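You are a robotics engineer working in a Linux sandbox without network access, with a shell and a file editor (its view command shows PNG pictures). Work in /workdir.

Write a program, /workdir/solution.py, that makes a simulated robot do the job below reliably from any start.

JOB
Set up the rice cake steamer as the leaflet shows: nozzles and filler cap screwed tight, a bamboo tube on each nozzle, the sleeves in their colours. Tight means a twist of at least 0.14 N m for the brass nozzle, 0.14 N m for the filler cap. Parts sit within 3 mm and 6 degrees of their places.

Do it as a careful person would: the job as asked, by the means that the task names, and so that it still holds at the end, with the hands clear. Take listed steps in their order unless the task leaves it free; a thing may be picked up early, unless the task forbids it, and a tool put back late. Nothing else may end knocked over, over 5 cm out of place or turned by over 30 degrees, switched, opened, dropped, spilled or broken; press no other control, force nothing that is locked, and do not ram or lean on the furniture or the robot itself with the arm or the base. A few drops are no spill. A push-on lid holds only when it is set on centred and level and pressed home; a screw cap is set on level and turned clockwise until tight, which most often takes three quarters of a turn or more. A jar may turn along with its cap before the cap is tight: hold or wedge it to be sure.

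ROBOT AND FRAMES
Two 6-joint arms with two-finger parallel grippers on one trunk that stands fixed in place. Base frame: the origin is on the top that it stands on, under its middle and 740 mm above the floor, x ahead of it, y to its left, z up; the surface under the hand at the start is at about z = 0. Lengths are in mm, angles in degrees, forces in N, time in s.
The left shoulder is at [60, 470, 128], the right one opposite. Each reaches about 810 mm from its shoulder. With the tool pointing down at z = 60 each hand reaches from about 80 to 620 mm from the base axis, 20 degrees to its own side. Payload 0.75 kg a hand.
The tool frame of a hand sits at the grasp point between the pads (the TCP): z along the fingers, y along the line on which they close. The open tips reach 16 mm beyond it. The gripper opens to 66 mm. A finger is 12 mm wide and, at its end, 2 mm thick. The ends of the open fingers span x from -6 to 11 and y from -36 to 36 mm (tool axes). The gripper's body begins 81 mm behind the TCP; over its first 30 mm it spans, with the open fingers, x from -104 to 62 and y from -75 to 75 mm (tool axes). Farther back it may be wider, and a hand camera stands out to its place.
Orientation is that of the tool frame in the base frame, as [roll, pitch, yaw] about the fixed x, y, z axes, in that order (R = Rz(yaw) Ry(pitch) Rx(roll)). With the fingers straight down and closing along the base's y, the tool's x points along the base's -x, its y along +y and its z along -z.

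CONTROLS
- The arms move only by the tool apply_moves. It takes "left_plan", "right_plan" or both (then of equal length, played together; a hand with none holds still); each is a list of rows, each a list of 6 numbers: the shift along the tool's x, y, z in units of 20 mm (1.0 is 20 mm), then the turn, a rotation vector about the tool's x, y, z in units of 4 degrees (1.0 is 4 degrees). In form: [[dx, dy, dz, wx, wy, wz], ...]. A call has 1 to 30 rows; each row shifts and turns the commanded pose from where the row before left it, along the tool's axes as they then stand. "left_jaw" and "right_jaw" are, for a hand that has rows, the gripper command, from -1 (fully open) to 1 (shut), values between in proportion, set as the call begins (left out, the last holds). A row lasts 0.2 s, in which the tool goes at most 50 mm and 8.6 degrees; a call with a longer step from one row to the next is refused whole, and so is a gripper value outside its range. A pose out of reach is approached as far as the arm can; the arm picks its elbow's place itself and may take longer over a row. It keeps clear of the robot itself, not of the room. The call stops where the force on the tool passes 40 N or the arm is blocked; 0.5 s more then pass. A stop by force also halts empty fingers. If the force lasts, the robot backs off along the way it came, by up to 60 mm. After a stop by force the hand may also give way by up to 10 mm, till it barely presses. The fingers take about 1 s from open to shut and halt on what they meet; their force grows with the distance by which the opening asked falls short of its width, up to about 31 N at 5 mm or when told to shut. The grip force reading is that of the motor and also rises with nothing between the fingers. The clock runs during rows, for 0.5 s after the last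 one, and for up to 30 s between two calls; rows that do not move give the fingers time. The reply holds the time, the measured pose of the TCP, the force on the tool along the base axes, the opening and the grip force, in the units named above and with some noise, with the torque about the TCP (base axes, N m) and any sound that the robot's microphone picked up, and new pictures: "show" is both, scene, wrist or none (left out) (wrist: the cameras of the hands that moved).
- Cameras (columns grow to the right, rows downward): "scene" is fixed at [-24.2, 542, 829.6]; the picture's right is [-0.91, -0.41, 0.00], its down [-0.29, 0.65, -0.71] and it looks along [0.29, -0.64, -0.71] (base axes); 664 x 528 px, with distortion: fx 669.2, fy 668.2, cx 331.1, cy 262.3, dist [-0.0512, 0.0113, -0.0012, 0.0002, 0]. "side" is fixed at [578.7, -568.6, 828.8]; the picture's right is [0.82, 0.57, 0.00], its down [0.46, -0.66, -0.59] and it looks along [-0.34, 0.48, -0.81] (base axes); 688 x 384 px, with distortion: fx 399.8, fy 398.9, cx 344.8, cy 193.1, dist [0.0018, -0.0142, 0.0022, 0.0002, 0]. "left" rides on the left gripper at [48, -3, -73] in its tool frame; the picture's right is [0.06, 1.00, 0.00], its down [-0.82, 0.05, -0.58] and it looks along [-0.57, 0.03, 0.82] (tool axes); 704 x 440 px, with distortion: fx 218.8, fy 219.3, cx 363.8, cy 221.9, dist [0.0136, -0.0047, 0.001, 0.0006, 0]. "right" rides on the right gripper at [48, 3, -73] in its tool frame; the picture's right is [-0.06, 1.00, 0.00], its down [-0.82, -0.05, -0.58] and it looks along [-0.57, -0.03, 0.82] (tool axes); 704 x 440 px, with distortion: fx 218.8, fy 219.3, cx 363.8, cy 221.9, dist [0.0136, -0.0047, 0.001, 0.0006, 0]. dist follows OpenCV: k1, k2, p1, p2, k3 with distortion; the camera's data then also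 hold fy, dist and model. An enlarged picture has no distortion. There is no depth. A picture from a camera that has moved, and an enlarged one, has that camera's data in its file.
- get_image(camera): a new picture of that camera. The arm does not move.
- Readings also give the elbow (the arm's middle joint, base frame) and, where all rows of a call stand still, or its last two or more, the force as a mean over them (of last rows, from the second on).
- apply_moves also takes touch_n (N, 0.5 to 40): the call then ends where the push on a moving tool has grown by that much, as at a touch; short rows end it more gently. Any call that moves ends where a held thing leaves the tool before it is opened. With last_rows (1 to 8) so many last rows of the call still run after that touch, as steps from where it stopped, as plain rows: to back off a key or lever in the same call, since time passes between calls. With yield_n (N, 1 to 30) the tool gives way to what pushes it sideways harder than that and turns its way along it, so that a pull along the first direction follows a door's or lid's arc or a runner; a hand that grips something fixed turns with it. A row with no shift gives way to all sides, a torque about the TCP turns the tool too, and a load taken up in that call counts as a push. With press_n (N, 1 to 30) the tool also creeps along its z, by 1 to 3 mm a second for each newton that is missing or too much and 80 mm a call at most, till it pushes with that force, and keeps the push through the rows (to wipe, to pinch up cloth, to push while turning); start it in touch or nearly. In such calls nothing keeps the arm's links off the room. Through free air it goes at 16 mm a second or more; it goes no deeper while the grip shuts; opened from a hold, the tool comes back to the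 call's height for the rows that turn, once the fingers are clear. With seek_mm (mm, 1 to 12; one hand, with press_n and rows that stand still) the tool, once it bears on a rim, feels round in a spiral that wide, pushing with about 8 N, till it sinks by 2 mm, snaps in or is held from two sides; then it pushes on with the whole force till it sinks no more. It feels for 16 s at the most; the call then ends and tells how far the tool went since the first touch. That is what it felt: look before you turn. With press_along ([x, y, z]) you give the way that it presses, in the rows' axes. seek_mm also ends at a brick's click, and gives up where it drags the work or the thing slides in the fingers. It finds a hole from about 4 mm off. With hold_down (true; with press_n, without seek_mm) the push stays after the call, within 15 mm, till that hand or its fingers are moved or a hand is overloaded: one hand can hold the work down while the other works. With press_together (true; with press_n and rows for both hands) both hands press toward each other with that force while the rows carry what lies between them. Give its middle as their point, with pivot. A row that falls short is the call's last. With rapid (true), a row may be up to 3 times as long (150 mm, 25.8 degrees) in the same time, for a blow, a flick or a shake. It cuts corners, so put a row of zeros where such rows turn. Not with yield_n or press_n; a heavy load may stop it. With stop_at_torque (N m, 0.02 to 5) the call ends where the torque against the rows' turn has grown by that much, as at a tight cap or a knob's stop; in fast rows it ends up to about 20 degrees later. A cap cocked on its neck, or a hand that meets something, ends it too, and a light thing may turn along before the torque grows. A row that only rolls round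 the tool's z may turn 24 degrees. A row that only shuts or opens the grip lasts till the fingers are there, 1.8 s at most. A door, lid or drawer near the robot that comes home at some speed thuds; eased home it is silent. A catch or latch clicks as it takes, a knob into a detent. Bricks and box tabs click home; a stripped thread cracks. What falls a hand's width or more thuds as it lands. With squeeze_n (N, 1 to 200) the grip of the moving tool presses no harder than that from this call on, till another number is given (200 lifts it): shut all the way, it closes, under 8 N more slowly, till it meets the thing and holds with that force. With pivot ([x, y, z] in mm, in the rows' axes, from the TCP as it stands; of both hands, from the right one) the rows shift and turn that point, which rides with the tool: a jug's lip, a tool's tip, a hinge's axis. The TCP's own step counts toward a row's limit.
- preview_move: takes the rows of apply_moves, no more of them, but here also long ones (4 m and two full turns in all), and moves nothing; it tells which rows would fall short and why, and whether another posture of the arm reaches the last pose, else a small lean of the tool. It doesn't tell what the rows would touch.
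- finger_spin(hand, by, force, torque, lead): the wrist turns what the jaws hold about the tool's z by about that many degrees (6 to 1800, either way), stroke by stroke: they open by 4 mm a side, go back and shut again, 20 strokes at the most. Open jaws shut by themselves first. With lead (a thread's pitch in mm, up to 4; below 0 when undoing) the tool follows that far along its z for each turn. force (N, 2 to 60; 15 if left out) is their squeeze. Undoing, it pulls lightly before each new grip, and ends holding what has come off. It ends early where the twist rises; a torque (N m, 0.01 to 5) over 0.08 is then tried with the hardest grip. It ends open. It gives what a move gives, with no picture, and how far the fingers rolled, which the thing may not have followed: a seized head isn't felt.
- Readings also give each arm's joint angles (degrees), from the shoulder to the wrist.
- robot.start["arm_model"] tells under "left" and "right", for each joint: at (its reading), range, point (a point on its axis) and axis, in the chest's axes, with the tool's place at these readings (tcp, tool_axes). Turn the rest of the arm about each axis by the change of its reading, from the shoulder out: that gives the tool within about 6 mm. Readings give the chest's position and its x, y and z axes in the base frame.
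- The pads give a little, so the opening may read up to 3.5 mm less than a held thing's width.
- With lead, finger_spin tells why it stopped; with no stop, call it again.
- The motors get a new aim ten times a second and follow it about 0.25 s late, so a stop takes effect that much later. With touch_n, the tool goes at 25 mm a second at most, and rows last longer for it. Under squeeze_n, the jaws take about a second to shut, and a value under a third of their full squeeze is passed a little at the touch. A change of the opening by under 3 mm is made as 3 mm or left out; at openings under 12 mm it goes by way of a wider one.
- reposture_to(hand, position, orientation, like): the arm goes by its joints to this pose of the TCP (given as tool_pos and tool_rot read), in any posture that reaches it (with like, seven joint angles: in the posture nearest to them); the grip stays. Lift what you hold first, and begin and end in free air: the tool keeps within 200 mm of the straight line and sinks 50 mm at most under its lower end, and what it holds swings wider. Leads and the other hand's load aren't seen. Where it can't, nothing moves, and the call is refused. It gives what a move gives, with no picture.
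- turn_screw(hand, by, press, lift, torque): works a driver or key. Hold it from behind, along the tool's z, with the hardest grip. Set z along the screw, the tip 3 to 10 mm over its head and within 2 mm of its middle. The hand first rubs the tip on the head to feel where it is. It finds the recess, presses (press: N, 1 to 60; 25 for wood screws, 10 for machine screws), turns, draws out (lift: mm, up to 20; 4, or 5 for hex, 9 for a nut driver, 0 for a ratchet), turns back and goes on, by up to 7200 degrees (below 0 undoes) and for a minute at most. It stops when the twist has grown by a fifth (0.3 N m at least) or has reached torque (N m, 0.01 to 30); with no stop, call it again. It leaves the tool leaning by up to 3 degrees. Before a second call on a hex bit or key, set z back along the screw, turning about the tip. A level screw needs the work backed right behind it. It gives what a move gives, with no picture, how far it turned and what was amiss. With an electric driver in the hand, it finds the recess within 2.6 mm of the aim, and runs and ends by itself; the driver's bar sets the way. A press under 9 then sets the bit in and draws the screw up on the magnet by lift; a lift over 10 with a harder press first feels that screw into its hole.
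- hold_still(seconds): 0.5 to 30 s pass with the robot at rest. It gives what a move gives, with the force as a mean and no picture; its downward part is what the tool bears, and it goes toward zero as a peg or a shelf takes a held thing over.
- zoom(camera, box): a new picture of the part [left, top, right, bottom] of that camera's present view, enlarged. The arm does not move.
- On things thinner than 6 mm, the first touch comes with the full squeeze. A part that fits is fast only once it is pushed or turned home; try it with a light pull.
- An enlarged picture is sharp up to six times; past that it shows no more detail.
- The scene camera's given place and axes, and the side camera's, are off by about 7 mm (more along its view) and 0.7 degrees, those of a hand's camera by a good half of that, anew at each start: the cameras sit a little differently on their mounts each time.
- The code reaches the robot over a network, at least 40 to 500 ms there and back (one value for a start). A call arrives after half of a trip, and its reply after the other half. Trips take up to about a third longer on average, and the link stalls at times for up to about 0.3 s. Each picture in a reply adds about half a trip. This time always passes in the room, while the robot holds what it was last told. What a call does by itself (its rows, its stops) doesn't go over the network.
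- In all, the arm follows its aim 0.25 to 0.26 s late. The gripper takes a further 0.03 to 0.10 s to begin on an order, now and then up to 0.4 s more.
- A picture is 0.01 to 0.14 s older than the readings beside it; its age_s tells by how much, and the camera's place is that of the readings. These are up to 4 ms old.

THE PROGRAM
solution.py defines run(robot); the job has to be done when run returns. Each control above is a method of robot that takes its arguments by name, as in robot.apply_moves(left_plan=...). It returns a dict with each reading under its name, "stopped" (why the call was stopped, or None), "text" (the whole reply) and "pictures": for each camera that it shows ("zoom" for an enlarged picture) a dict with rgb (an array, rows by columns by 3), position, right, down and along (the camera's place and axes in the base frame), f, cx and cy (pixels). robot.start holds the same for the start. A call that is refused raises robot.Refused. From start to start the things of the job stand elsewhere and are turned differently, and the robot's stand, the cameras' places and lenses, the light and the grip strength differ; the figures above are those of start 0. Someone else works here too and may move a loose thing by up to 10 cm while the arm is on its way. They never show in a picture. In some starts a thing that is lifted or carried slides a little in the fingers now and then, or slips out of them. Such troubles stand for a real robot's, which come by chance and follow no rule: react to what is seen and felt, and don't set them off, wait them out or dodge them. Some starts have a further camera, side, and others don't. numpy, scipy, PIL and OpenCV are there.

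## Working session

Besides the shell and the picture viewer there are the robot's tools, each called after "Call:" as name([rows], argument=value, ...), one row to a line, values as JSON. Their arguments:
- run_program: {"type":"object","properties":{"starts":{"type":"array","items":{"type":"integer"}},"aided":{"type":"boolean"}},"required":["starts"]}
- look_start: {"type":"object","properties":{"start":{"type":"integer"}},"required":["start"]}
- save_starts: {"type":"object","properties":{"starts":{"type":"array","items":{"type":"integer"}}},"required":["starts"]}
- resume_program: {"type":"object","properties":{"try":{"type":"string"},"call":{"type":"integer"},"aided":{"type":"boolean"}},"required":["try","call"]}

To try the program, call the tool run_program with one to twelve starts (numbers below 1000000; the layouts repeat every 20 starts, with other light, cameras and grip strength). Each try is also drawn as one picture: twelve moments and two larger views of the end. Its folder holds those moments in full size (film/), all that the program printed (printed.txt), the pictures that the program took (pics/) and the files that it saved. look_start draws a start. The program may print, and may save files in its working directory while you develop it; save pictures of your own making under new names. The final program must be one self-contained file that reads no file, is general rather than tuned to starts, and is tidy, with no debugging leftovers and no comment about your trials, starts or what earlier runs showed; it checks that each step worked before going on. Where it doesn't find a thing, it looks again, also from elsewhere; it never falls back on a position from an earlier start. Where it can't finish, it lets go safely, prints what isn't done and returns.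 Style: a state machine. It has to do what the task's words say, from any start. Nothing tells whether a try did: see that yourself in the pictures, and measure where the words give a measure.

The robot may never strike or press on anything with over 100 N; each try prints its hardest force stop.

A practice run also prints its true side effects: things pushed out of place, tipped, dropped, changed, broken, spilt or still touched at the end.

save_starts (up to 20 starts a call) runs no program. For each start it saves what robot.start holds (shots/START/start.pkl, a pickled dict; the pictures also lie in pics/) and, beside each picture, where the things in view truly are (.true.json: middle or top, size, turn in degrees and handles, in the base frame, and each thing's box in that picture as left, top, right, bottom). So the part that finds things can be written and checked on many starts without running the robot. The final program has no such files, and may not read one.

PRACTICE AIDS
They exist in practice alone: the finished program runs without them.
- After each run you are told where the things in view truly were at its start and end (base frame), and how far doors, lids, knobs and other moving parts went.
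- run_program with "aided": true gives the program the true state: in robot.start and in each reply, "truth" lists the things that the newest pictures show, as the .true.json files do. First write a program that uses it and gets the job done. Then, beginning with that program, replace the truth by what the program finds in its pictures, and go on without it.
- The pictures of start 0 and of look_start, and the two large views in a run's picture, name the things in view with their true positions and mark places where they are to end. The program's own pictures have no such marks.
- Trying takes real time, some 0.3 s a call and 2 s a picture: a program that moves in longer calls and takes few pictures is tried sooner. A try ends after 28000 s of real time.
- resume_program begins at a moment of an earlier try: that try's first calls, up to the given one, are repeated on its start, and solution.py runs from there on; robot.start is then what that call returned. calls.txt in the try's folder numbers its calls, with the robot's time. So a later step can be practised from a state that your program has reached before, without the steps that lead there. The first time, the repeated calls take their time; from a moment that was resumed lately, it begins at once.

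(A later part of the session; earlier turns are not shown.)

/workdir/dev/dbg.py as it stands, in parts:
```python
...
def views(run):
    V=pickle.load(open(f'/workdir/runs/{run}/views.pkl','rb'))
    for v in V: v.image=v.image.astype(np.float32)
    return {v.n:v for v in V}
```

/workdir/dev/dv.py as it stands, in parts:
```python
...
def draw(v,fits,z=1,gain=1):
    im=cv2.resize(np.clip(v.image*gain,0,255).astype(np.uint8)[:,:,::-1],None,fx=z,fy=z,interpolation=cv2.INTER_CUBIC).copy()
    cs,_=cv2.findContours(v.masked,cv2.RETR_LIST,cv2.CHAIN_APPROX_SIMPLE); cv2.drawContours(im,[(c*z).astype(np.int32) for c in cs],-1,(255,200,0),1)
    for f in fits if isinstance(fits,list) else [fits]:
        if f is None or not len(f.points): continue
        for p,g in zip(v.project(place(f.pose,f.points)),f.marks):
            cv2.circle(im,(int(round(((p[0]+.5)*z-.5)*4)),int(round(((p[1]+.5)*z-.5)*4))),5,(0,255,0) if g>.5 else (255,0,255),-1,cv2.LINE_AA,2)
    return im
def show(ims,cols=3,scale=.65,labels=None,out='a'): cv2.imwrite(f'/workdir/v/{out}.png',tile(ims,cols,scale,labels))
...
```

Call:
run_program(starts=[3,0,2,7], aided=true)

```text
start 3: the program ran to its end; ended at 390 s after 244 calls; force stops 0; side effects: none; picture: runs/017_start3/film.png
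truly, at the start (base frame, mm): steamer boiler middle [248.0, -5.0, 45.0], turned -92.0 degrees; bamboo tube middle [198.0, -281.0, 59.0], turned -129.0 degrees; red rattan sleeve middle [255.0, -213.0, 24.0], turned -88.0 degrees; bamboo tube middle [257.0, -293.0, 59.0], turned -88.0 degrees; yellow rattan sleeve middle [345.0, -210.0, 24.0], turned -88.0 degrees; bamboo tube middle [347.0, -290.0, 59.0], turned -88.0 degrees; green rattan sleeve middle [56.0, -234.0, 20.0], turned 63.0 degrees; brass nozzle middle [168.0, 209.0, 22.0], turned -95.0 degrees; brass nozzle middle [224.0, 279.0, 22.0], turned -95.0 degrees; brass nozzle middle [277.0, 199.0, 22.0], turned -95.0 degrees; filler cap middle [329.0, 270.0, 14.0], turned -95.0 degrees; rice cake steamer leaflet middle [531.0, 22.0, 133.0], turned -93.0 degrees; bamboo tray middle [256.0, -253.0, 9.0], turned -88.0 degrees; nozzle tray middle [241.0, 243.0, 7.0], turned -95.0 degrees
truly, at the end (base frame, mm): steamer boiler middle [248.0, -5.0, 45.0], turned -92.0 degrees; bamboo tube middle [198.0, -281.0, 59.0], turned -129.0 degrees; red rattan sleeve middle [255.0, -213.0, 24.0], turned -88.0 degrees; bamboo tube middle [257.0, -293.0, 59.0], turned -88.0 degrees; yellow rattan sleeve middle [345.0, -210.0, 24.0], turned -88.0 degrees; bamboo tube middle [347.0, -290.0, 59.0], turned -88.0 degrees; green rattan sleeve middle [56.0, -234.0, 20.0], turned 63.0 degrees; brass nozzle middle [260.0, -55.0, 96.0], turned 85.0 degrees; brass nozzle middle [300.0, -7.0, 96.0], turned 40.0 degrees; brass nozzle middle [262.0, 284.0, 22.0], turned -99.0 degrees; filler cap middle [201.0, -3.0, 88.0], turned 11.0 degrees; nozzle tray middle [241.0, 243.0, 7.0], turned -95.0 degrees; rice cake steamer leaflet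 middle [531.0, 22.0, 133.0], turned -93.0 degrees; bamboo tray middle [256.0, -253.0, 9.0], turned -88.0 degrees
.7
  > release #231 t374 left
    jaws 46.0 l [296.5  -7.7  90. ] F[-2.  6. -3.] tw0.01 o45.6
> withdraw #233 t376 left nozzle
  glide l [296.   -6.8  93.2] F[-3.  3. -6.] tw0.03 o45.6 miss [-0.4  0.9 -4.8] rot [0.3 0.2 0. ] 
  glide l [297.5  -8.5 126.7] F[-4.  8. -5.] tw-0.00 o45.6 miss [ 1.  -0.9  1.1] rot [-0.1 -0.3  0. ] 
travel l [296.6  -7.  177.4] F[-9. 19. -7.] tw-0.04 o45.6 [-63.  41.  37.  -0. 102.   5.]
> sight_boiler #236 t380 left
  fit #237 0.83 n288 rot [ 0. -0.  0.] d [ 0.3  0.1 -0.1] at [244.3  -6.   -0.1] tilt 0.1 | steamer boiler [4. 1. 7.] tilt 0
fit #238 0.73 n227 rot [0.2 0.3 0. ] d [ 0.2 -0.2 -0.1] at [296.3  -8.3  77.8] tilt 0.4 | brass nozzle [ 4.  1. -0.] tilt 0
KEPT done_nozzle1 call 238
===== nozzle 0 None
  plan left 0 0.8 1.8
> take #238 t380 left nozzle
  travel l [277.3 197.5  89.6] F[ 6. -9. -0.] tw-0.04 o45.6 [-51.   3. 112.  -0.  66.  -6.]
  > sight #239 t383 left nozzle
    fit #240 0.83 n233 rot [-0. -0. -0.] d [-6.6 26.5  0. ] at [270.4 225.5   4. ] tilt 0.0 | brass nozzle [-0. 14. -0.] tilt 0
  glide l [271.5 225.   53.6] F[ 6. -8. -1.] tw0.09 o45.6 miss [ 1.1 -0.6 -0.9] rot [ 0.2  0.2 -0. ] 
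  glide l [269.7 225.4  24.6] F[ 1. -2.  5.] tw-0.09 o45.6 miss [-0.7 -0.2  3. ] rot [-0.4 -0.2 -0.1] 
  glide l [270.1 225.5  13.8] F[ 2. -2.  5.] tw-0.03 o45.6 miss [-0.3 -0.1 -0.8] rot [-0.2 -0.   0.1] 
  > grasp #243 t389 left nozzle
    jaws 0 l [269.7 226.2  12.2] F[ 3. -3.  1.] tw0.00 o0.0
Traceback (most recent call last):
  File "solution.py", line 6, in run
    y=Y(robot); keep(y,y.link,'cal'); y.all()
                                      ~~~~~^^
  File "/workdir/dev/xp2.py", line 56, in all
    if not s.scene.mounted(k,kind): s.mount(kind,k,('red','yellow','green')[k] if kind=='sleeve' else None)
                                    ~~~~~~~^^^^^^^^^^^^^^^^^^^^^^^^^^^^^^^^^^^^^^^^^^^^^^^^^^^^^^^^^^^^^^^^
  File "/workdir/dev/xp2.py", line 35, in mount
    _,arm,a,b=P; H.take(arm,part,a)
                 ~~~~~~^^^^^^^^^^^^
  File "/workdir/dev/dbg.py", line 18, in new
    try: r=old(*a,**k)
           ~~~^^^^^^^^
  File "/workdir/dev/core.py", line 1022, in take
    self.grasp(arm, part, aligned(part.pose, stance.frame))
    ~~~~~~~~~~^^^^^^^^^^^^^^^^^^^^^^^^^^^^^^^^^^^^^^^^^^^^^
  File "/workdir/dev/dbg.py", line 18, in new
    try: r=old(*a,**k)
           ~~~^^^^^^^^
  File "/workdir/dev/core.py", line 1034, in grasp
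    raise Setback(f"the fingers missed the {part.kind}")
core.Setback: the fingers missed the nozzle

start 0: the program ran to its end; ended at 68 s after 39 calls; force stops 0; side effects: bumbong cap is still touched; picture: runs/017_start0/film.png
truly, at the start (base frame, mm): steamer boiler middle [351.0, -104.0, 45.0], turned -89.0 degrees; bamboo tube middle [61.0, -337.0, 55.0], turned -66.0 degrees; red rattan sleeve middle [360.0, -304.0, 24.0], turned -95.0 degrees; bamboo tube middle [353.0, -384.0, 59.0], turned -95.0 degrees; yellow rattan sleeve middle [450.0, -312.0, 24.0], turned -95.0 degrees; bamboo tube middle [443.0, -392.0, 59.0], turned -95.0 degrees; green rattan sleeve middle [271.0, -297.0, 24.0], turned -95.0 degrees; brass nozzle middle [285.0, 100.0, 22.0], turned -91.0 degrees; brass nozzle middle [336.0, 174.0, 22.0], turned -91.0 degrees; brass nozzle middle [395.0, 98.0, 22.0], turned -91.0 degrees; filler cap middle [441.0, 173.0, 14.0], turned -91.0 degrees; bamboo tray middle [357.0, -344.0, 9.0], turned -95.0 degrees; nozzle tray middle [356.0, 139.0, 7.0], turned -91.0 degrees; rice cake steamer leaflet middle [630.0, -136.0, 133.0], turned -92.0 degrees
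truly, at the end (base frame, mm): steamer boiler middle [351.0, -104.0, 45.0], turned -89.0 degrees; bamboo tube middle [61.0, -337.0, 55.0], turned -66.0 degrees; red rattan sleeve middle [360.0, -304.0, 24.0], turned -95.0 degrees; bamboo tube middle [353.0, -384.0, 59.0], turned -95.0 degrees; yellow rattan sleeve middle [450.0, -312.0, 24.0], turned -95.0 degrees; bamboo tube middle [443.0, -392.0, 59.0], turned -95.0 degrees; green rattan sleeve middle [271.0, -297.0, 24.0], turned -95.0 degrees; brass nozzle middle [285.0, 100.0, 22.0], turned -91.0 degrees; brass nozzle middle [336.0, 174.0, 22.0], turned -91.0 degrees; brass nozzle middle [395.0, 98.0, 22.0], turned -91.0 degrees; filler cap middle [350.0, -105.0, 149.0], turned -74.0 degrees; rice cake steamer leaflet middle [630.0, -136.0, 133.0], turned -92.0 degrees; nozzle tray middle [356.0, 139.0, 7.0], turned -91.0 degrees; bamboo tray middle [357.0, -344.0, 9.0], turned -95.0 degrees
.3
  plan left 40 1.7 2.3
> take #26 t46 left cap
  travel l [445.2 174.2  79.5] F[ 1. -0.  4.] tw-0.08 o52.0 [-29.  16. 103. -33.  43.  68.]
  > sight #27 t50 left cap
    fit #28 0.81 n165 rot [ 0. -0.  0.] d [ 1.1  0.9 -0.4] at [442.1 173.9   3.6] tilt 0.0 | filler cap [-1. -1.  1.] tilt 0
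  glide l [443.2 172.   36.6] F[ 3. -1.  4.] tw-0.08 o52.0 miss [ 1.1 -1.9 -0.5] rot [-0.2 -0.4 -0.1] 
  glide l [442.3 173.2  24. ] F[ 2. -0.  4.] tw-0.10 o52.0 miss [ 0.2 -0.7  1.4] rot [-0.3 -0.3  0.1] 
  glide l [441.9 174.3  14.9] F[ 2. -0.  5.] tw-0.11 o52.0 miss [-0.2  0.4 -0.7] rot [ 0.1  0.2 -0.1] 
  > grasp #31 t56 left cap
    jaws 0 l [441.9 174.4  14.4] F[-1.  1.  5.] tw-0.13 o36.0
  glide l [440.7 175.   15.2] F[-4.  2. -3.] tw0.05 o36.0 miss [-1.3  0.7 -3.2] rot [ 0.2  0.7 -0.2] 
  glide l [440.  174.6  17.5] F[ 2. -1. -8.] tw0.08 o36.0 miss [-2.1  0.3 -6.9] rot [ 0.3  1.2 -0.2] 
  glide l [439.7 174.8  24.2] F[ 0. -0. -7.] tw0.06 o36.0 miss [-2.4  0.5 -8.2] rot [ 0.4  1.3 -0.2] 
> hover #36 t64 left
  travel l [ 349.3 -104.   154.6] F[-8. 14. -4.] tw0.03 o35.9 [-64.  39.  50.   4.  60.  -5.]
  > sight_boiler #37 t67 left
    fit #38 0.92 n172 rot [ 0. -0.  0.] d [ 0.2  0.5 -0.1] at [ 351.7 -102.9   -0.1] tilt 0.0 | steamer boiler [-1. -1.  6.] tilt 0
  > sight_held #38 t67 left
    fit #39 0.47 n131 rot [-0. -0. -0.] d [-0.4  0.4 -1.3] at [ 350.9 -104.1  142.5] tilt 1.2 | filler cap [-1. -1. -3.] tilt 4
Traceback (most recent call last):
  File "solution.py", line 6, in run
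    y=Y(robot); keep(y,y.link,'cal'); y.all()
                                      ~~~~~^^
  File "/workdir/dev/xp2.py", line 56, in all
    if not s.scene.mounted(k,kind): s.mount(kind,k,('red','yellow','green')[k] if kind=='sleeve' else None)
                                    ~~~~~~~^^^^^^^^^^^^^^^^^^^^^^^^^^^^^^^^^^^^^^^^^^^^^^^^^^^^^^^^^^^^^^^^
  File "/workdir/dev/xp2.py", line 33, in mount
    _,a1,p1,p2=Q; H.take(a1,part,p1); H.hover(a1,p2,10); H.put_down(a1,p2)
                                      ~~~~~~~^^^^^^^^^^
  File "/workdir/dev/dbg.py", line 18, in new
    try: r=old(*a,**k)
           ~~~^^^^^^^^
  File "/workdir/dev/core.py", line 1057, in hover
    self.eyes.sight_held(arm)
    ~~~~~~~~~~~~~~~~~~~~^^^^^
  File "/workdir/dev/dbg.py", line 18, in new
    try: r=old(*a,**k)
           ~~~^^^^^^^^
  File "/workdir/dev/core.py", line 947, in sight_held
    raise Setback(f"the {part.kind} has shifted in the fingers")
core.Setback: the cap has shifted in the fingers

start 2: the program ran to its end; ended at 189 s after 92 calls; force stops 0; side effects: bumbong nozzle0 is still touched; picture: runs/017_start2/film.png
truly, at the start (base frame, mm): steamer boiler middle [266.0, 55.0, 45.0], turned -90.0 degrees; bamboo tube middle [218.0, -267.0, 59.0], turned -139.0 degrees; red rattan sleeve middle [313.0, -158.0, 24.0], turned -89.0 degrees; bamboo tube middle [314.0, -238.0, 59.0], turned -89.0 degrees; yellow rattan sleeve middle [403.0, -157.0, 24.0], turned -89.0 degrees; bamboo tube middle [404.0, -237.0, 59.0], turned -89.0 degrees; green rattan sleeve middle [134.0, -279.0, 20.0], turned 132.0 degrees; brass nozzle middle [210.0, 265.0, 22.0], turned -96.0 degrees; brass nozzle middle [268.0, 335.0, 22.0], turned -96.0 degrees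; brass nozzle middle [320.0, 254.0, 22.0], turned -96.0 degrees; filler cap middle [372.0, 323.0, 14.0], turned -96.0 degrees; nozzle tray middle [284.0, 298.0, 7.0], turned -96.0 degrees; bamboo tray middle [314.0, -198.0, 9.0], turned -89.0 degrees; rice cake steamer leaflet middle [567.0, -7.0, 133.0], turned -90.0 degrees
truly, at the end (base frame, mm): steamer boiler middle [263.0, 56.0, 45.0], turned -91.0 degrees; bamboo tube middle [218.0, -267.0, 59.0], turned -139.0 degrees; red rattan sleeve middle [313.0, -158.0, 24.0], turned -89.0 degrees; bamboo tube middle [314.0, -238.0, 59.0], turned -89.0 degrees; yellow rattan sleeve middle [403.0, -157.0, 24.0], turned -89.0 degrees; bamboo tube middle [404.0, -237.0, 59.0], turned -89.0 degrees; green rattan sleeve middle [134.0, -279.0, 20.0], turned 132.0 degrees; brass nozzle middle [280.0, 6.0, 157.0], turned 41.0 degrees; brass nozzle middle [268.0, 335.0, 22.0], turned -96.0 degrees; brass nozzle middle [320.0, 254.0, 22.0], turned -96.0 degrees; filler cap middle [215.0, 57.0, 88.0], turned 10.0 degrees; bamboo tray middle [314.0, -198.0, 9.0], turned -89.0 degrees; rice cake steamer leaflet middle [567.0, -7.0, 133.0], turned -90.0 degrees; nozzle tray middle [284.0, 298.0, 7.0], turned -96.0 degrees
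one_cap3 call 79
===== nozzle 2 None
  plan left 0 0.8 1.9
> take #79 t161 left nozzle
  travel l [214.9 261.   94.2] F[ 5. -6.  2.] tw-0.02 o46.0 [-52. -15. 131.  -4.  64.   3.]
  > sight #80 t165 left nozzle
    fit #81 0.88 n205 rot [-0.   0.1  0. ] d [ 1.   1.3 -0.4] at [210.9 266.2   3.6] tilt 0.1 | brass nozzle [-1. -1.  0.] tilt 0
  glide l [209.4 267.3  51.5] F[ 1. -1.  5.] tw0.01 o46.0 miss [-1.5  1.1 -2.5] rot [-0.4 -0.4 -0. ] 
  glide l [209.9 266.4  54.9] F[-4.  5. -2.] tw-0.03 o46.0 miss [-1.1  0.1  0.9] rot [-0.  -0.1  0.1] 
  glide l [209.8 265.2  21.1] F[-0. -1.  4.] tw-0.04 o46.0 miss [-1.1 -1.   0. ] rot [ 0.2  0.3 -0.5] 
  glide l [211.7 266.2  13.8] F[ 0. -2.  5.] tw0.07 o46.0 miss [ 0.8  0.  -0.2] rot [ 0.1 -0.1  0.3] 
  > grasp #85 t174 left nozzle
    jaws 0 l [211.9 266.3  13.3] F[ 1. -1.  8.] tw-0.10 o31.2
  glide l [212.9 266.6  15.3] F[ 1. -1. -8.] tw0.05 o31.2 miss [ 1.   0.3 -2.1] rot [-0.  -0.2  0.5] 
  glide l [211.9 268.2  21. ] F[  0.  -0. -10.] tw-0.06 o31.2 miss [-0.   1.9 -2.4] rot [ 0.  -0.1  0.3] 
  glide l [212.6 268.3  28.5] F[ 1. -0. -9.] tw-0.01 o31.2 miss [ 0.7  2.  -2.8] rot [ 0.  -0.   0.2] 
> hover #90 t182 left
  travel l [280.1   6.7 148. ] F[-8. 15. -6.] tw-0.06 o30.8 [ -63.   32.   55.   -4.   93. -150.]
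  > sight_boiler #91 t188 left
    fit #92 0.41 n141 rot [-0.   0.  -0.1] d [-1.6  0.4  0.5] at [264.5  55.2   0.5] tilt 0.0 | steamer boiler [-1.  1.  6.] tilt 0
Traceback (most recent call last):
  File "solution.py", line 6, in run
    y=Y(robot); keep(y,y.link,'cal'); y.all()
                                      ~~~~~^^
  File "/workdir/dev/xp2.py", line 56, in all
    if not s.scene.mounted(k,kind): s.mount(kind,k,('red','yellow','green')[k] if kind=='sleeve' else None)
                                    ~~~~~~~^^^^^^^^^^^^^^^^^^^^^^^^^^^^^^^^^^^^^^^^^^^^^^^^^^^^^^^^^^^^^^^^
  File "/workdir/dev/xp2.py", line 38, in mount
    H.hover(arm,b,rise-12); seat=aligned(s.eyes.sight_seat(arm,site,kind),b.frame); s.cur=arm,part,seat,site
    ~~~~~~~^^^^^^^^^^^^^^^
  File "/workdir/dev/dbg.py", line 18, in new
    try: r=old(*a,**k)
           ~~~^^^^^^^^
  File "/workdir/dev/core.py", line 1056, in hover
    self.eyes.sight_boiler(arm)
    ~~~~~~~~~~~~~~~~~~~~~~^^^^^
  File "/workdir/dev/dbg.py", line 18, in new
    try: r=old(*a,**k)
           ~~~^^^^^^^^
  File "/workdir/dev/core.py", line 937, in sight_boiler
    raise Setback("the boiler is not where it was")
core.Setback: the boiler is not where it was

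start 7: the program ran to its end; ended at 219 s after 149 calls; force stops 0; side effects: bumbong nozzle0 is still touched; picture: runs/017_start7/film.png
truly, at the start (base frame, mm): steamer boiler middle [382.0, -54.0, 45.0], turned -87.0 degrees; bamboo tube middle [296.0, -293.0, 59.0], turned 175.0 degrees; red rattan sleeve middle [358.0, -257.0, 24.0], turned -89.0 degrees; bamboo tube middle [359.0, -337.0, 59.0], turned -89.0 degrees; yellow rattan sleeve middle [448.0, -256.0, 24.0], turned -89.0 degrees; bamboo tube middle [449.0, -336.0, 59.0], turned -89.0 degrees; green rattan sleeve middle [182.0, -331.0, 20.0], turned -130.0 degrees; brass nozzle middle [263.0, 171.0, 22.0], turned -98.0 degrees; brass nozzle middle [322.0, 239.0, 22.0], turned -98.0 degrees; brass nozzle middle [372.0, 156.0, 22.0], turned -98.0 degrees; filler cap middle [427.0, 224.0, 14.0], turned -98.0 degrees; bamboo tray middle [358.0, -297.0, 9.0], turned -89.0 degrees; nozzle tray middle [338.0, 201.0, 7.0], turned -98.0 degrees; rice cake steamer leaflet middle [630.0, -6.0, 133.0], turned -87.0 degrees
truly, at the end (base frame, mm): steamer boiler middle [378.0, -54.0, 45.0], turned -87.0 degrees; bamboo tube middle [296.0, -293.0, 59.0], turned 175.0 degrees; red rattan sleeve middle [358.0, -257.0, 24.0], turned -89.0 degrees; bamboo tube middle [359.0, -337.0, 59.0], turned -89.0 degrees; yellow rattan sleeve middle [448.0, -256.0, 24.0], turned -89.0 degrees; bamboo tube middle [449.0, -336.0, 59.0], turned -89.0 degrees; green rattan sleeve middle [182.0, -331.0, 20.0], turned -130.0 degrees; brass nozzle middle [396.0, -102.0, 153.0], turned 115.0 degrees; brass nozzle middle [322.0, 239.0, 22.0], turned -98.0 degrees; brass nozzle middle [372.0,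 156.0, 22.0], turned -98.0 degrees; filler cap middle [330.0, -56.0, 88.0], turned 49.0 degrees; bamboo tray middle [358.0, -297.0, 9.0], turned -89.0 degrees; rice cake steamer leaflet middle [630.0, -6.0, 133.0], turned -87.0 degrees; nozzle tray middle [338.0, 201.0, 7.0], turned -98.0 degrees
85.6 -54.1 162.7] F[-13. -16.  -6.] tw0.04 o46.0 [ 52.  39.  42.  -1. 101.   5.]
  > sight #136 t200 right nozzle
    fit #137 0.86 n206 rot [ 0.1  0.  -0. ] d [ 0.2 -0.2 -0.1] at [386.4 -54.7  77.5] tilt 0.3 | brass nozzle [-4.  1.  0.] tilt 0
  glide r [387.8 -55.4 118.6] F[15. 20.  4.] tw-0.02 o46.0 miss [ 1.4 -0.7 -9.4] rot [-1.3  0.7 -0.2] 
  glide r [386.4 -55.5 127.8] F[15. 18.  4.] tw0.01 o46.0 miss [-0.  -0.9 -0.2] rot [ 0.1 -0.   0.1] 
  glide r [387.3 -54.4 101.6] F[5. 7. 3.] tw-0.05 o46.0 miss [0.9 0.3 6.6] rot [ 0.7 -0.4 -0.3] 
  glide r [387.8 -54.3  93. ] F[1. 2. 6.] tw0.02 o46.0 miss [1.4 0.3 5. ] rot [ 0.5 -0.5 -0. ] 
  glide r [385.8 -55.4  86.6] F[-2. -2.  3.] tw0.03 o46.0 miss [-0.5 -0.7 -1.4] rot [-0.3  0.2 -0. ] 
  > grasp #142 t207 right nozzle
    jaws 0 r [385.3 -55.4  85.7] F[2. 3. 5.] tw0.04 o31.0
  glide r [385.2 -55.6  90.4] F[ -9. -12.  -5.] tw-0.04 o31.0 miss [-0.1 -0.2  0.7] rot [-0.1  0.1 -0.1] 
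  glide r [384.7 -56.1  92.8] F[-7. -8. -6.] tw0.02 o31.0 miss [-0.7 -0.8 -2.9] rot [-0.4  0.3 -0.1] 
  glide r [384.9 -56.   99.9] F[-6. -8. -6.] tw-0.02 o31.0 miss [-0.5 -0.7 -3.8] rot [-0.4  0.3  0.1] 
> hover #147 t213 right
  travel r [ 401.4 -102.3  143.1] F[ 5.  6. -3.] tw0.02 o31.0 [  47.   29.   60.   -1.   91. -150.]
  > sight_boiler #148 t219 right
    fit #149 0.34 n154 rot [-0.  -0.  -0.1] d [-0.7  0.6  0. ] at [385.1 -54.2   0. ] tilt 0.0 | steamer boiler [-7.  0.  6.] tilt 0
Traceback (most recent call last):
  File "solution.py", line 6, in run
    y=Y(robot); keep(y,y.link,'cal'); y.all()
                                      ~~~~~^^
  File "/workdir/dev/xp2.py", line 56, in all
    if not s.scene.mounted(k,kind): s.mount(kind,k,('red','yellow','green')[k] if kind=='sleeve' else None)
                                    ~~~~~~~^^^^^^^^^^^^^^^^^^^^^^^^^^^^^^^^^^^^^^^^^^^^^^^^^^^^^^^^^^^^^^^^
  File "/workdir/dev/xp2.py", line 38, in mount
    H.hover(arm,b,rise-12); seat=aligned(s.eyes.sight_seat(arm,site,kind),b.frame); s.cur=arm,part,seat,site
    ~~~~~~~^^^^^^^^^^^^^^^
  File "/workdir/dev/dbg.py", line 18, in new
    try: r=old(*a,**k)
           ~~~^^^^^^^^
  File "/workdir/dev/core.py", line 1056, in hover
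    self.eyes.sight_boiler(arm)
    ~~~~~~~~~~~~~~~~~~~~~~^^^^^
  File "/workdir/dev/dbg.py", line 18, in new
    try: r=old(*a,**k)
           ~~~^^^^^^^^
  File "/workdir/dev/core.py", line 937, in sight_boiler
    raise Setback("the boiler is not where it was")
core.Setback: the boiler is not where it was
```

```bash
cd /workdir; sed -i 's/^def say(\*a): .*/def say(*a):\n    with open("log.txt","a") as f: f.write(" "*len(G.ctx)+" ".join(str(x) for x in a)+"\\n")/' dev/dbg.py; sed -n '/===== cap/,/done_cap/p' runs/017_start2/printed.txt | cut -c1-170; sed -n '/===== nozzle 2/,/done_nozzle/p' runs/017_start3/printed.txt | sed -n '/hover/,$p' | cut -c1-150
```

```text
===== cap 3 None
  plan left 0 0.7 1.4
> take #26 t59 left cap
  travel l [373.9 323.1  78.1] F[ 2. -0.  5.] tw-0.07 o52.0 [-24.   3. 114.  -4.  63.   2.]
  > sight #27 t61 left cap
    fit #28 0.73 n202 rot [-0.  0.  0.] d [ 0.7  0.4 -1.4] at [372.7 323.4   2.6] tilt 0.0 | filler cap [-1. -0.  2.] tilt 0
  glide l [373.3 323.9  36.7] F[ 1. -0.  4.] tw-0.02 o52.0 miss [0.6 0.5 0.6] rot [ 0.  -0.1 -0.2] 
  glide l [373.9 323.   22. ] F[2. 0. 4.] tw-0.06 o52.0 miss [ 1.2 -0.4  0.3] rot [0.2 0.3 0.1] 
  glide l [370.7 323.4  15.4] F[ 1. -1.  5.] tw-0.05 o52.0 miss [-2.   0.   0.8] rot [-0.1 -0.   0.1] 
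  glide l [372.6 322.9  15. ] F[-8.  3. -0.] tw0.04 o52.0 miss [-0.1 -0.5  0.3] rot [-0.1  0.   0. ] 
  > grasp #32 t70 left cap
    jaws 0 l [373.5 322.6  14.8] F[-4.  2.  0.] tw0.05 o36.8
  glide l [373.8 322.7  15.5] F[-1.  0. -6.] tw-0.08 o36.8 miss [ 0.3  0.2 -3.3] rot [0.1 0.  0. ] 
  glide l [374.2 322.3  20.6] F[ 1.  0. -8.] tw-0.03 o36.8 miss [ 0.7 -0.2 -4.1] rot [ 0.1  0.2 -0. ] 
  glide l [373.6 322.6  28.7] F[ 0. -0. -8.] tw-0.02 o36.8 miss [ 0.1  0.1 -4.1] rot [0.2 0.2 0. ] 
> hover #37 t78 left
  travel l [217.6  57.6 150.9] F[-4. 10. -4.] tw-0.02 o36.8 [ -68.   16.   80.   -4.   84. -150.]
  > sight_boiler #38 t83 left
    fit #39 0.94 n150 rot [-0.   0.1  0. ] d [-0.4  0.  -0.1] at [265.6  54.8  -0.1] tilt 0.1 | steamer boiler [0. 0. 6.] tilt 0
  > sight_held #39 t83 left
    fit #40 0.86 n131 rot [-0.2  0.  -0. ] d [-0.1  0.7 -0.1] at [216.7  57.  138.8] tilt 0.6 | filler cap [ 0. -1.  0.] tilt 1
> sight_seat #40 t83 left
  fit #41 0.61 n71 rot [-0. -0.  0.] d [0.1 0.1 0.1] at [217.5  55.5   0.1] tilt 0.1 | steamer boiler [48. -1.  0.] tilt 0
KEPT over_cap3 call 41
> enter #41 t83 left
  glide l [218.6  56.7 117.3] F[ 1. -1.  4.] tw-0.01 o36.8 miss [0.8 0.8 1. ] rot [ 0.5 -0.3  0.1] 
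  glide l [218.3  56.5 109.9] F[ 0. -2.  5.] tw-0.00 o36.8 miss [0.4 0.5 0.6] rot [-0.1 -0.1 -0. ] 
  glide l [218.2  55.5 104.2] F[0. 0. 4.] tw0.00 o36.8 miss [ 0.3 -0.5 -0.1] rot [-0.   0.2 -0.1] 
  glide l [218.4  55.9  97.1] F[ 0. -1.  4.] tw-0.03 o36.8 miss [ 0.4 -0.1 -0.1] rot [ 0.1  0.2 -0. ] 
  glide l [218.6  56.4  96.3] F[ 3. -8.  6.] tw0.03 o36.8 miss [ 0.7  0.4 -1. ] rot [0.2 0.2 0.1] f3
entered, left -1.0396114080832461
> screw #46 t93 left cap
  roll 311.6 q6 161.1 l [217.5  57.   94.4] F[-1.  0.  5.] tw0.05 o36.8
  > release #47 t99 left
    jaws 52.0 l [217.4  56.5  94.7] F[-3.  8. -2.] tw0.01 o51.6
  roll -323.8 q6 -161.7 l [218.1  55.8  94.8] F[-2.  6. -1.] tw0.01 o51.6
  glide l [218.6  55.4  94.8] F[ 2. -4.  1.] tw-0.01 o51.6 miss [ 1.  -0.2 -0.5] rot [-0.1  0.1 -0. ] 
  glide l [217.7  55.1  94.6] F[ 0. -0. -1.] tw0.01 o51.6 miss [ 0.1 -0.5 -0.7] rot [-0.1  0.1 -0. ] 
  > grasp #52 t109 left cap
    jaws 0 l [217.7  55.2  94.7] F[ 2. -2.  0.] tw-0.01 o37.0
  roll 324.0 q6 160.9 l [218.2  56.   93. ] F[-0.  0.  1.] tw0.06 o37.0
  > release #54 t117 left
    jaws 52.0 l [218.1  56.   93. ] F[-1.  4.  0.] tw0.04 o52.0
  roll -323.6 q6 -161.8 l [217.4  56.6  92.5] F[-1.  4. -0.] tw-0.01 o52.0
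  glide l [217.2  55.4  92.9] F[-1.  3. -1.] tw-0.02 o52.0 miss [-0.4 -0.1 -0.7] rot [ 0.1  0.  -0. ] 
  > grasp #58 t126 left cap
    jaws 0 l [217.5  54.6  93.9] F[-4. 10.  1.] tw0.03 o36.4
  roll 323.7 q6 161.3 l [216.7  53.8  92.2] F[-1.  0. -1.] tw-0.01 o36.4
  > release #60 t132 left
    jaws 52.0 l [216.9  54.   92.1] F[ 3. -3.  1.] tw0.02 o52.4
  roll -323.8 q6 -161.6 l [214.7  53.6  92. ] F[-3.  5. -0.] tw-0.05 o52.4
  glide l [217.2  54.7  90.2] F[ 4. -7.  3.] tw0.08 o52.4 miss [-0.3 -0.8 -1.5] rot [0.  0.1 0.1] 
  glide l [217.6  56.4  90.4] F[ 2. -6. -1.] tw0.04 o52.4 miss [ 0.   0.8 -1.4] rot [0.3 0.1 0.1] 
  > grasp #65 t141 left cap
    jaws 0 l [215.3  55.8  90.1] F[ 2. -9. -1.] tw-0.04 o36.0
  !! stopped in row 8 (left hand): the torque grew by the amount asked; the commanded pose is now the measured one
  roll 323.2 q6 -40.3 l [214.7  57.8  89.5] F[-1.  4.  0.] tw-0.24 o36.0
  > tighten #67 t147 left
    roll 2.5 q6 -40.3 l [214.8  57.8  89.5] F[ 0. -0.  0.] tw-0.02 o36.0
    roll 2.5 q6 -39.2 l [214.7  57.8  89.5] F[ 0. -0.  1.] tw0.27 o36.0
    roll 1.2 q6 -38.1 l [214.7  57.9  89.5] F[ 2. -6.  2.] tw0.29 o36.0
    roll 1.2 q6 -37.1 l [214.7  57.9  89.5] F[ 0. -1.  0.] tw0.29 o36.0
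    roll 1.2 q6 -35.6 l [214.7  57.9  89.4] F[ 2. -7.  6.] tw0.36 o36.0
  > release #72 t154 left
    jaws 52.0 l [214.8  57.9  88.6] F[ 0. -5.  2.] tw0.05 o52.0
> withdraw #74 t156 left cap
  glide l [214.7  58.4  91.8] F[ 0. -1. -6.] tw-0.04 o52.0 miss [-0.2  0.5 -4.8] rot [ 0.2  0.2 -0.3] 
  glide l [215.3  58.2 111.1] F[ 1. -1. -6.] tw0.01 o52.0 miss [0.5 0.3 0.6] rot [ 0.5  0.1 -0.1] 
travel l [213.4  59.5 154. ] F[ 1. -0. -5.] tw-0.02 o52.0 [-68.  16.  79.  -3.  86. -34.]
> sight_boiler #77 t161 left
  fit #78 0.54 n265 rot [-0.  0. -0.] d [-1.5  0.7 -1. ] at [264.5  55.5  -1. ] tilt 0.0 | steamer boiler [-2.  0.  7.] tilt 0
fit #79 0.74 n208 rot [-0.1 -1.  -0. ] d [-1.7  1.4  0.2] at [215.1  57.6  77.5] tilt 1.0 | filler cap [ 0. -1.  1.] tilt 0
KEPT done_cap3 call 79
> hover #92 t148 left
  travel l [243.4  -3.7 151.9] F[-7. 16. -6.] tw-0.03 o31.3 [-68.  33.  56.  -0.  92. -21.]
  > sight_boiler #93 t151 left
    fit #94 0.89 n187 rot [ 0.  -0.  -0.5] d [-0.5  0.7  0. ] at [243.4  -5.4   0. ] tilt 0.0 | steamer boiler [4. 1. 6.] tilt 0
  > sight_held #94 t151 left
    fit #95 0.87 n185 rot [0.4 0.4 0. ] d [ 0.4 -1.  -0.7] at [243.5  -4.3 141.7] tilt 0.6 | brass nozzle [3. 1. 0.] tilt 0
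> put_down #95 t151 left
  glide l [245.8  -8.2 111.4] F[ 1. -2.  4.] tw0.02 o31.3 miss [ 1.9 -2.5  1.7] rot [-0.3 -0.2 -0. ] 
  glide l [242.1  -5.5  91.2] F[ 2. -5.  3.] tw0.05 o31.3 miss [-1.8  0.3 -2.5] rot [ 0.   0.1 -0.1] 
  glide l [244.4  -4.4  92.1] F[-6. 12. -4.] tw0.01 o31.3 miss [ 0.5  1.4 -1.6] rot [ 0.2 -0.1 -0.1] 
  glide l [244.9  -6.4  96.8] F[-7. 16. -5.] tw-0.04 o31.3 miss [ 1.  -0.7  3.1] rot [-0.2 -0.1  0.4] 
  glide l [243.9  -6.7  94.8] F[-0. -2.  4.] tw0.02 o31.3 miss [-0.1 -0.9  1.1] rot [-0.1  0.2  0.1] 
  glide l [244.   -5.7  87.6] F[ 2. -5.  6.] tw-0.01 o31.3 miss [ 0.1  0.1 -0.1] rot [-0.   0.2 -0.1] 
  glide l [244.   -5.8  87.6] F[-1.  1.  4.] tw0.04 o31.3 miss [ 0.1 -0.  -0.1] rot [-0.   0.2 -0.1] f3
  > release #102 t160 left
    jaws 46.0 l [243.4  -5.8  88.1] F[-5. 12. -4.] tw0.04 o46.5
    > withdraw #104 t162 left nozzle
      glide l [243.8  -6.7  93.1] F[-4.  6. -5.] tw-0.01 o46.5 miss [ 0.4 -0.9 -3. ] rot [-0.1  0.   0. ] 
      glide l [243.3  -5.9 119.1] F[ 0. -1. -7.] tw-0.02 o46.5 miss [-0.1 -0.1 -6.5] rot [ 0.7  0.3 -0.1] 
  plan right 0 2.2 1.8
> take #106 t165 right nozzle
  travel l [250.3 402.9 301.6] F[ 6. -3.  4.] tw0.00 o46.5 [-20. -27. 100.   0. 107.  -0.]
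  travel r [243.3  -9.2 159.5] F[ -5. -14.  -4.] tw0.02 o45.9 [68. 29. 57.  2. 91. 26.]
  > sight #108 t172 right nozzle
    fit #109 0.77 n212 rot [-0.   0.1 -0. ] d [-0.2  0.1  0.5] at [243.7  -6.1  77.5] tilt 0.2 | brass nozzle [4. 2. 0.] tilt 0
  glide r [244.6  -4.3 127.1] F[ 3. 10.  4.] tw0.03 o45.9 miss [ 0.8  1.8 -0.9] rot [-0.   0.1 -0.2] 
  glide r [244.2  -4.6  98.3] F[1. 2. 5.] tw-0.03 o45.9 miss [0.4 1.5 3.2] rot [ 0.4 -0.2 -0.1] 
  glide r [243.5  -7.4  87.5] F[0. 2. 5.] tw0.01 o45.9 miss [-0.2 -1.4 -0.6] rot [-0.  -0.2 -0. ] 
  glide r [244.1  -6.7  87.3] F[ -6. -14.  -2.] tw0.03 o45.9 miss [ 0.4 -0.6 -0.7] rot [-0.3 -0.   0.1] 
  > grasp #113 t178 right nozzle
    jaws 0 r [243.9  -6.3  87.2] F[-3. -8. -0.] tw-0.01 o31.3
  glide r [244.   -5.7  92.3] F[ 0. -1. -1.] tw0.00 o31.3 miss [0.1 0.6 1.1] rot [-0.1  0.1 -0. ] 
  glide r [244.5  -5.8  94.8] F[-4. -8. -6.] tw-0.00 o31.3 miss [ 0.6  0.4 -2.4] rot [-0.2  0.1  0. ] 
  glide r [244.   -6.4  99.2] F[-2. -4. -6.] tw0.04 o31.3 miss [ 0.1 -0.2 -5.9] rot [-0.5  0.2  0. ] 
> hover #118 t186 right
  travel r [254.7 -55.7 151.2] F[ 7. 16.  0.] tw-0.00 o31.3 [  64.   19.   76.    2.   83. -150.]
  > sight_boiler #120 t193 right
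    fit #121 0.83 n189 rot [ 0.   0.  -0.4] d [-0.7  0.9  0.4] at [243.1  -5.2   0.4] tilt 0.1 | steamer boiler [4. 1. 6.] tilt 0
  > sight_held #121 t193 right
    fit #122 0.88 n185 rot [ 0.3 -0.6  0. ] d [-0.1  0.2 -0.1] at [255.6 -54.9 141.3] tilt 0.5 | brass nozzle [5. 2. 0.] tilt 1
> sight_seat #122 t193 right
  fit #123 0.67 n48 rot [ 0. -0. -0.] d [ 0.3 -0.1  0. ] at [254.5 -56.3   0.4] tilt 0.1 | steamer boiler [-8. 52.  0.] tilt 0
KEPT over_nozzle2 call 123
> enter #123 t193 right
  glide r [254.8 -57.  122.2] F[1. 3. 3.] tw0.07 o31.3 miss [ 0.5 -0.2  8.1] rot [ 0.8 -0.6  0.3] 
  glide r [253.8 -56.2 106.8] F[0. 2. 3.] tw0.05 o31.3 miss [-0.6  0.5 -0.3] rot [ 0.3  0.4 -0.1] 
  glide r [254.8 -57.  101.6] F[-1. -3.  1.] tw-0.01 o31.3 miss [ 0.5 -0.4 -0.5] rot [-0.  -0.1 -0.2] 
  glide r [254.  -56.3  96.9] F[1. 2. 8.] tw0.02 o31.3 miss [-0.3  0.3  1.8] rot [-0.2 -0.1 -0.1] 
  glide r [253.8 -57.   95. ] F[1. 4. 3.] tw-0.01 o31.3 miss [-0.6 -0.4 -0.1] rot [-0.2  0.   0.1] f3
entered, left -0.0936990350087683
> screw #128 t200 right nozzle
  roll 312.2 q6 161.4 r [253.7 -56.9  93. ] F[-1.  0.  4.] tw0.08 o31.3
  > release #129 t205 right
    jaws 46.0 r [253.8 -56.9  93. ] F[-2. -2. -0.] tw-0.01 o46.2
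  roll -323.8 q6 -161.5 r [254.7 -57.4  93. ] F[-1. -0.  0.] tw-0.04 o46.2
  glide r [255.6 -57.4  93. ] F[2. 4. 0.] tw-0.01 o46.2 miss [ 1.  -1.  -1.1] rot [-0.4  0.2 -0. ] 
  glide r [255.1 -56.1  92.9] F[4. 8. 1.] tw0.04 o46.2 miss [ 0.5  0.3 -1.2] rot [-0.2  0.1  0. ] 
  > grasp #134 t212 right nozzle
    jaws 0 r [255.3 -55.2  93.1] F[ 7. 14.  3.] tw-0.09 o31.6
  roll 323.2 q6 161.4 r [253.7 -55.1  91.5] F[ 5. 10. -0.] tw0.05 o31.6
  > release #136 t219 right
    jaws 46.0 r [253.2 -54.8  91.5] F[ 0.  0. -1.] tw0.05 o45.6
  roll -323.8 q6 -161.4 r [254.6 -54.9  91.7] F[1. 3. 2.] tw-0.05 o45.6
  glide r [253.4 -55.7  91.7] F[-4. -8. -2.] tw0.02 o45.6 miss [-1.1  0.6 -0.7] rot [ 0.2 -0.   0.5] 
  glide r [254.1 -55.7  92.6] F[ -5. -10.  -4.] tw0.06 o45.6 miss [-0.4  0.6  0.2] rot [ 0.2 -0.   0.3] 
  > grasp #141 t227 right nozzle
    jaws 0 r [254.6 -56.1  93.8] F[-5. -8. -0.] tw-0.03 o31.3
  roll 323.6 q6 161.5 r [253.7 -55.8  92.2] F[-1. -2.  5.] tw0.09 o31.3
  > release #143 t233 right
    jaws 46.0 r [253.7 -55.8  92.3] F[ 0. -0. -1.] tw-0.01 o46.2
  roll -324.4 q6 -162.3 r [254.2 -56.   92.4] F[ 0. -0. -0.] tw0.05 o46.2
  glide r [255.  -56.2  92.5] F[4. 7. 2.] tw-0.00 o46.2 miss [0.5 0.1 2. ] rot [-0.3  0.   0.2] 
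  glide r [254.3 -57.2  86.9] F[ 6. 10.  0.] tw0.03 o46.2 miss [-0.3 -0.8 -3.7] rot [-0.1  0.1 -0.2] 
  glide r [254.9 -57.   89.2] F[ 0. -1. -6.] tw-0.02 o46.2 miss [ 0.3 -0.6 -1.4] rot [-0.1 -0.   0. ] 
  > grasp #149 t242 right nozzle
    jaws 0 r [254.6 -56.7  89.6] F[ 1.  3. -2.] tw-0.04 o30.7
  roll 324.2 q6 161.4 r [252.7 -56.9  88.4] F[-3. -6. -0.] tw0.02 o30.7
  > release #151 t248 right
    jaws 46.0 r [253.  -56.3  89. ] F[-2. -6. -2.] tw-0.02 o45.6
  roll -323.8 q6 -161.3 r [253.6 -56.6  88.2] F[-0. -1. -1.] tw-0.08 o45.6
  glide r [254.  -55.7  90.1] F[-1. -0. -2.] tw0.03 o45.6 miss [-0.6  0.7  1.2] rot [0.  0.1 0.5] 
  > grasp #155 t255 right nozzle
    jaws 0 r [254.5 -55.8  90.2] F[-1. -1.  0.] tw-0.02 o31.0
  !! stopped in row 10 (right hand): the torque grew by the amount asked; the commanded pose is now the measured on
  roll 324.2 q6 -11.5 r [253.7 -60.6  89.3] F[-1. -3.  0.] tw-0.21 o30.7
  > tighten #157 t260 right
    roll 2.5 q6 -11.5 r [253.7 -60.6  89.3] F[-1. -3.  0.] tw0.13 o30.7
    roll 2.5 q6 -9.6 r [253.6 -60.6  89.3] F[-0. -0.  0.] tw0.26 o30.7
    roll 1.2 q6 -8.5 r [253.6 -60.6  89.3] F[4. 6. 2.] tw0.31 o30.7
    roll 1.2 q6 -7.1 r [253.5 -60.6  89.3] F[ 1.  1. -0.] tw0.27 o30.7
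    roll 1.2 q6 -6.2 r [253.5 -60.6  89.3] F[3. 7. 3.] tw0.30 o30.7
    roll 1.2 q6 -5.0 r [253.4 -60.6  89.3] F[3. 5. 5.] tw0.27 o30.7
    roll 1.2 q6 -3.6 r [253.4 -60.4  89.3] F[2. 5. 5.] tw0.34 o30.7
  > release #164 t267 right
    jaws 46.0 r [253.1 -59.9  89.2] F[-0. -1. -1.] tw0.02 o45.6
> withdraw #166 t269 right nozzle
  glide r [252.9 -60.5  93.2] F[-0. -0. -6.] tw0.05 o45.6 miss [-0.2 -0.6 -4. ] rot [-0.4  0.3 -0. ] 
  glide r [253.7 -60.3 124.1] F[ 0.  2. -6.] tw0.03 o45.6 miss [ 0.5 -0.4 -1.9] rot [-0.3  0.1 -0.1] 
travel r [253.6 -59.6 162.6] F[ 1.  1. -5.] tw0.01 o45.6 [64. 19. 72.  2. 87. -2.]
> sight_boiler #169 t273 right
  fit #170 0.88 n325 rot [-0.   0.1 -0.2] d [ 0.  -0.5  0.2] at [243.8  -6.6   0.2] tilt 0.1 | steamer boiler [4. 2. 6.] tilt 0
fit #171 0.86 n234 rot [-0.1  0.1  0. ] d [ 0.1  0.4 -0.7] at [255.2 -57.3  77.4] tilt 0.2 | brass nozzle [4. 1. 0.] tilt 0
KEPT done_nozzle2 call 171
```

```bash
cd /workdir/dev && cat > sv.py <<'E'
from dbg import *
# sv.py run:n run:n ... -> v/a.png
ims=[];L=[];C={}
for a in sys.argv[1:]:
    run,ns=a.split(':'); V=C.setdefault(run,views(run))
    for n in ns.split(','):
        v=V[int(n)]; ims.append(draw(v,v.fits[-1:],1,1.2)); L.append('%s %s %.2f'%(run[-7:],n,v.fits[-1].score if v.fits else 0))
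show(ims,3 if len(ims)>4 else 2,.72 if len(ims)>4 else 1,L)
E
python3 sv.py 017_start0:39 017_start2:92 017_start7:149,137 017_start3:237,240
```

```text
(no output)
```

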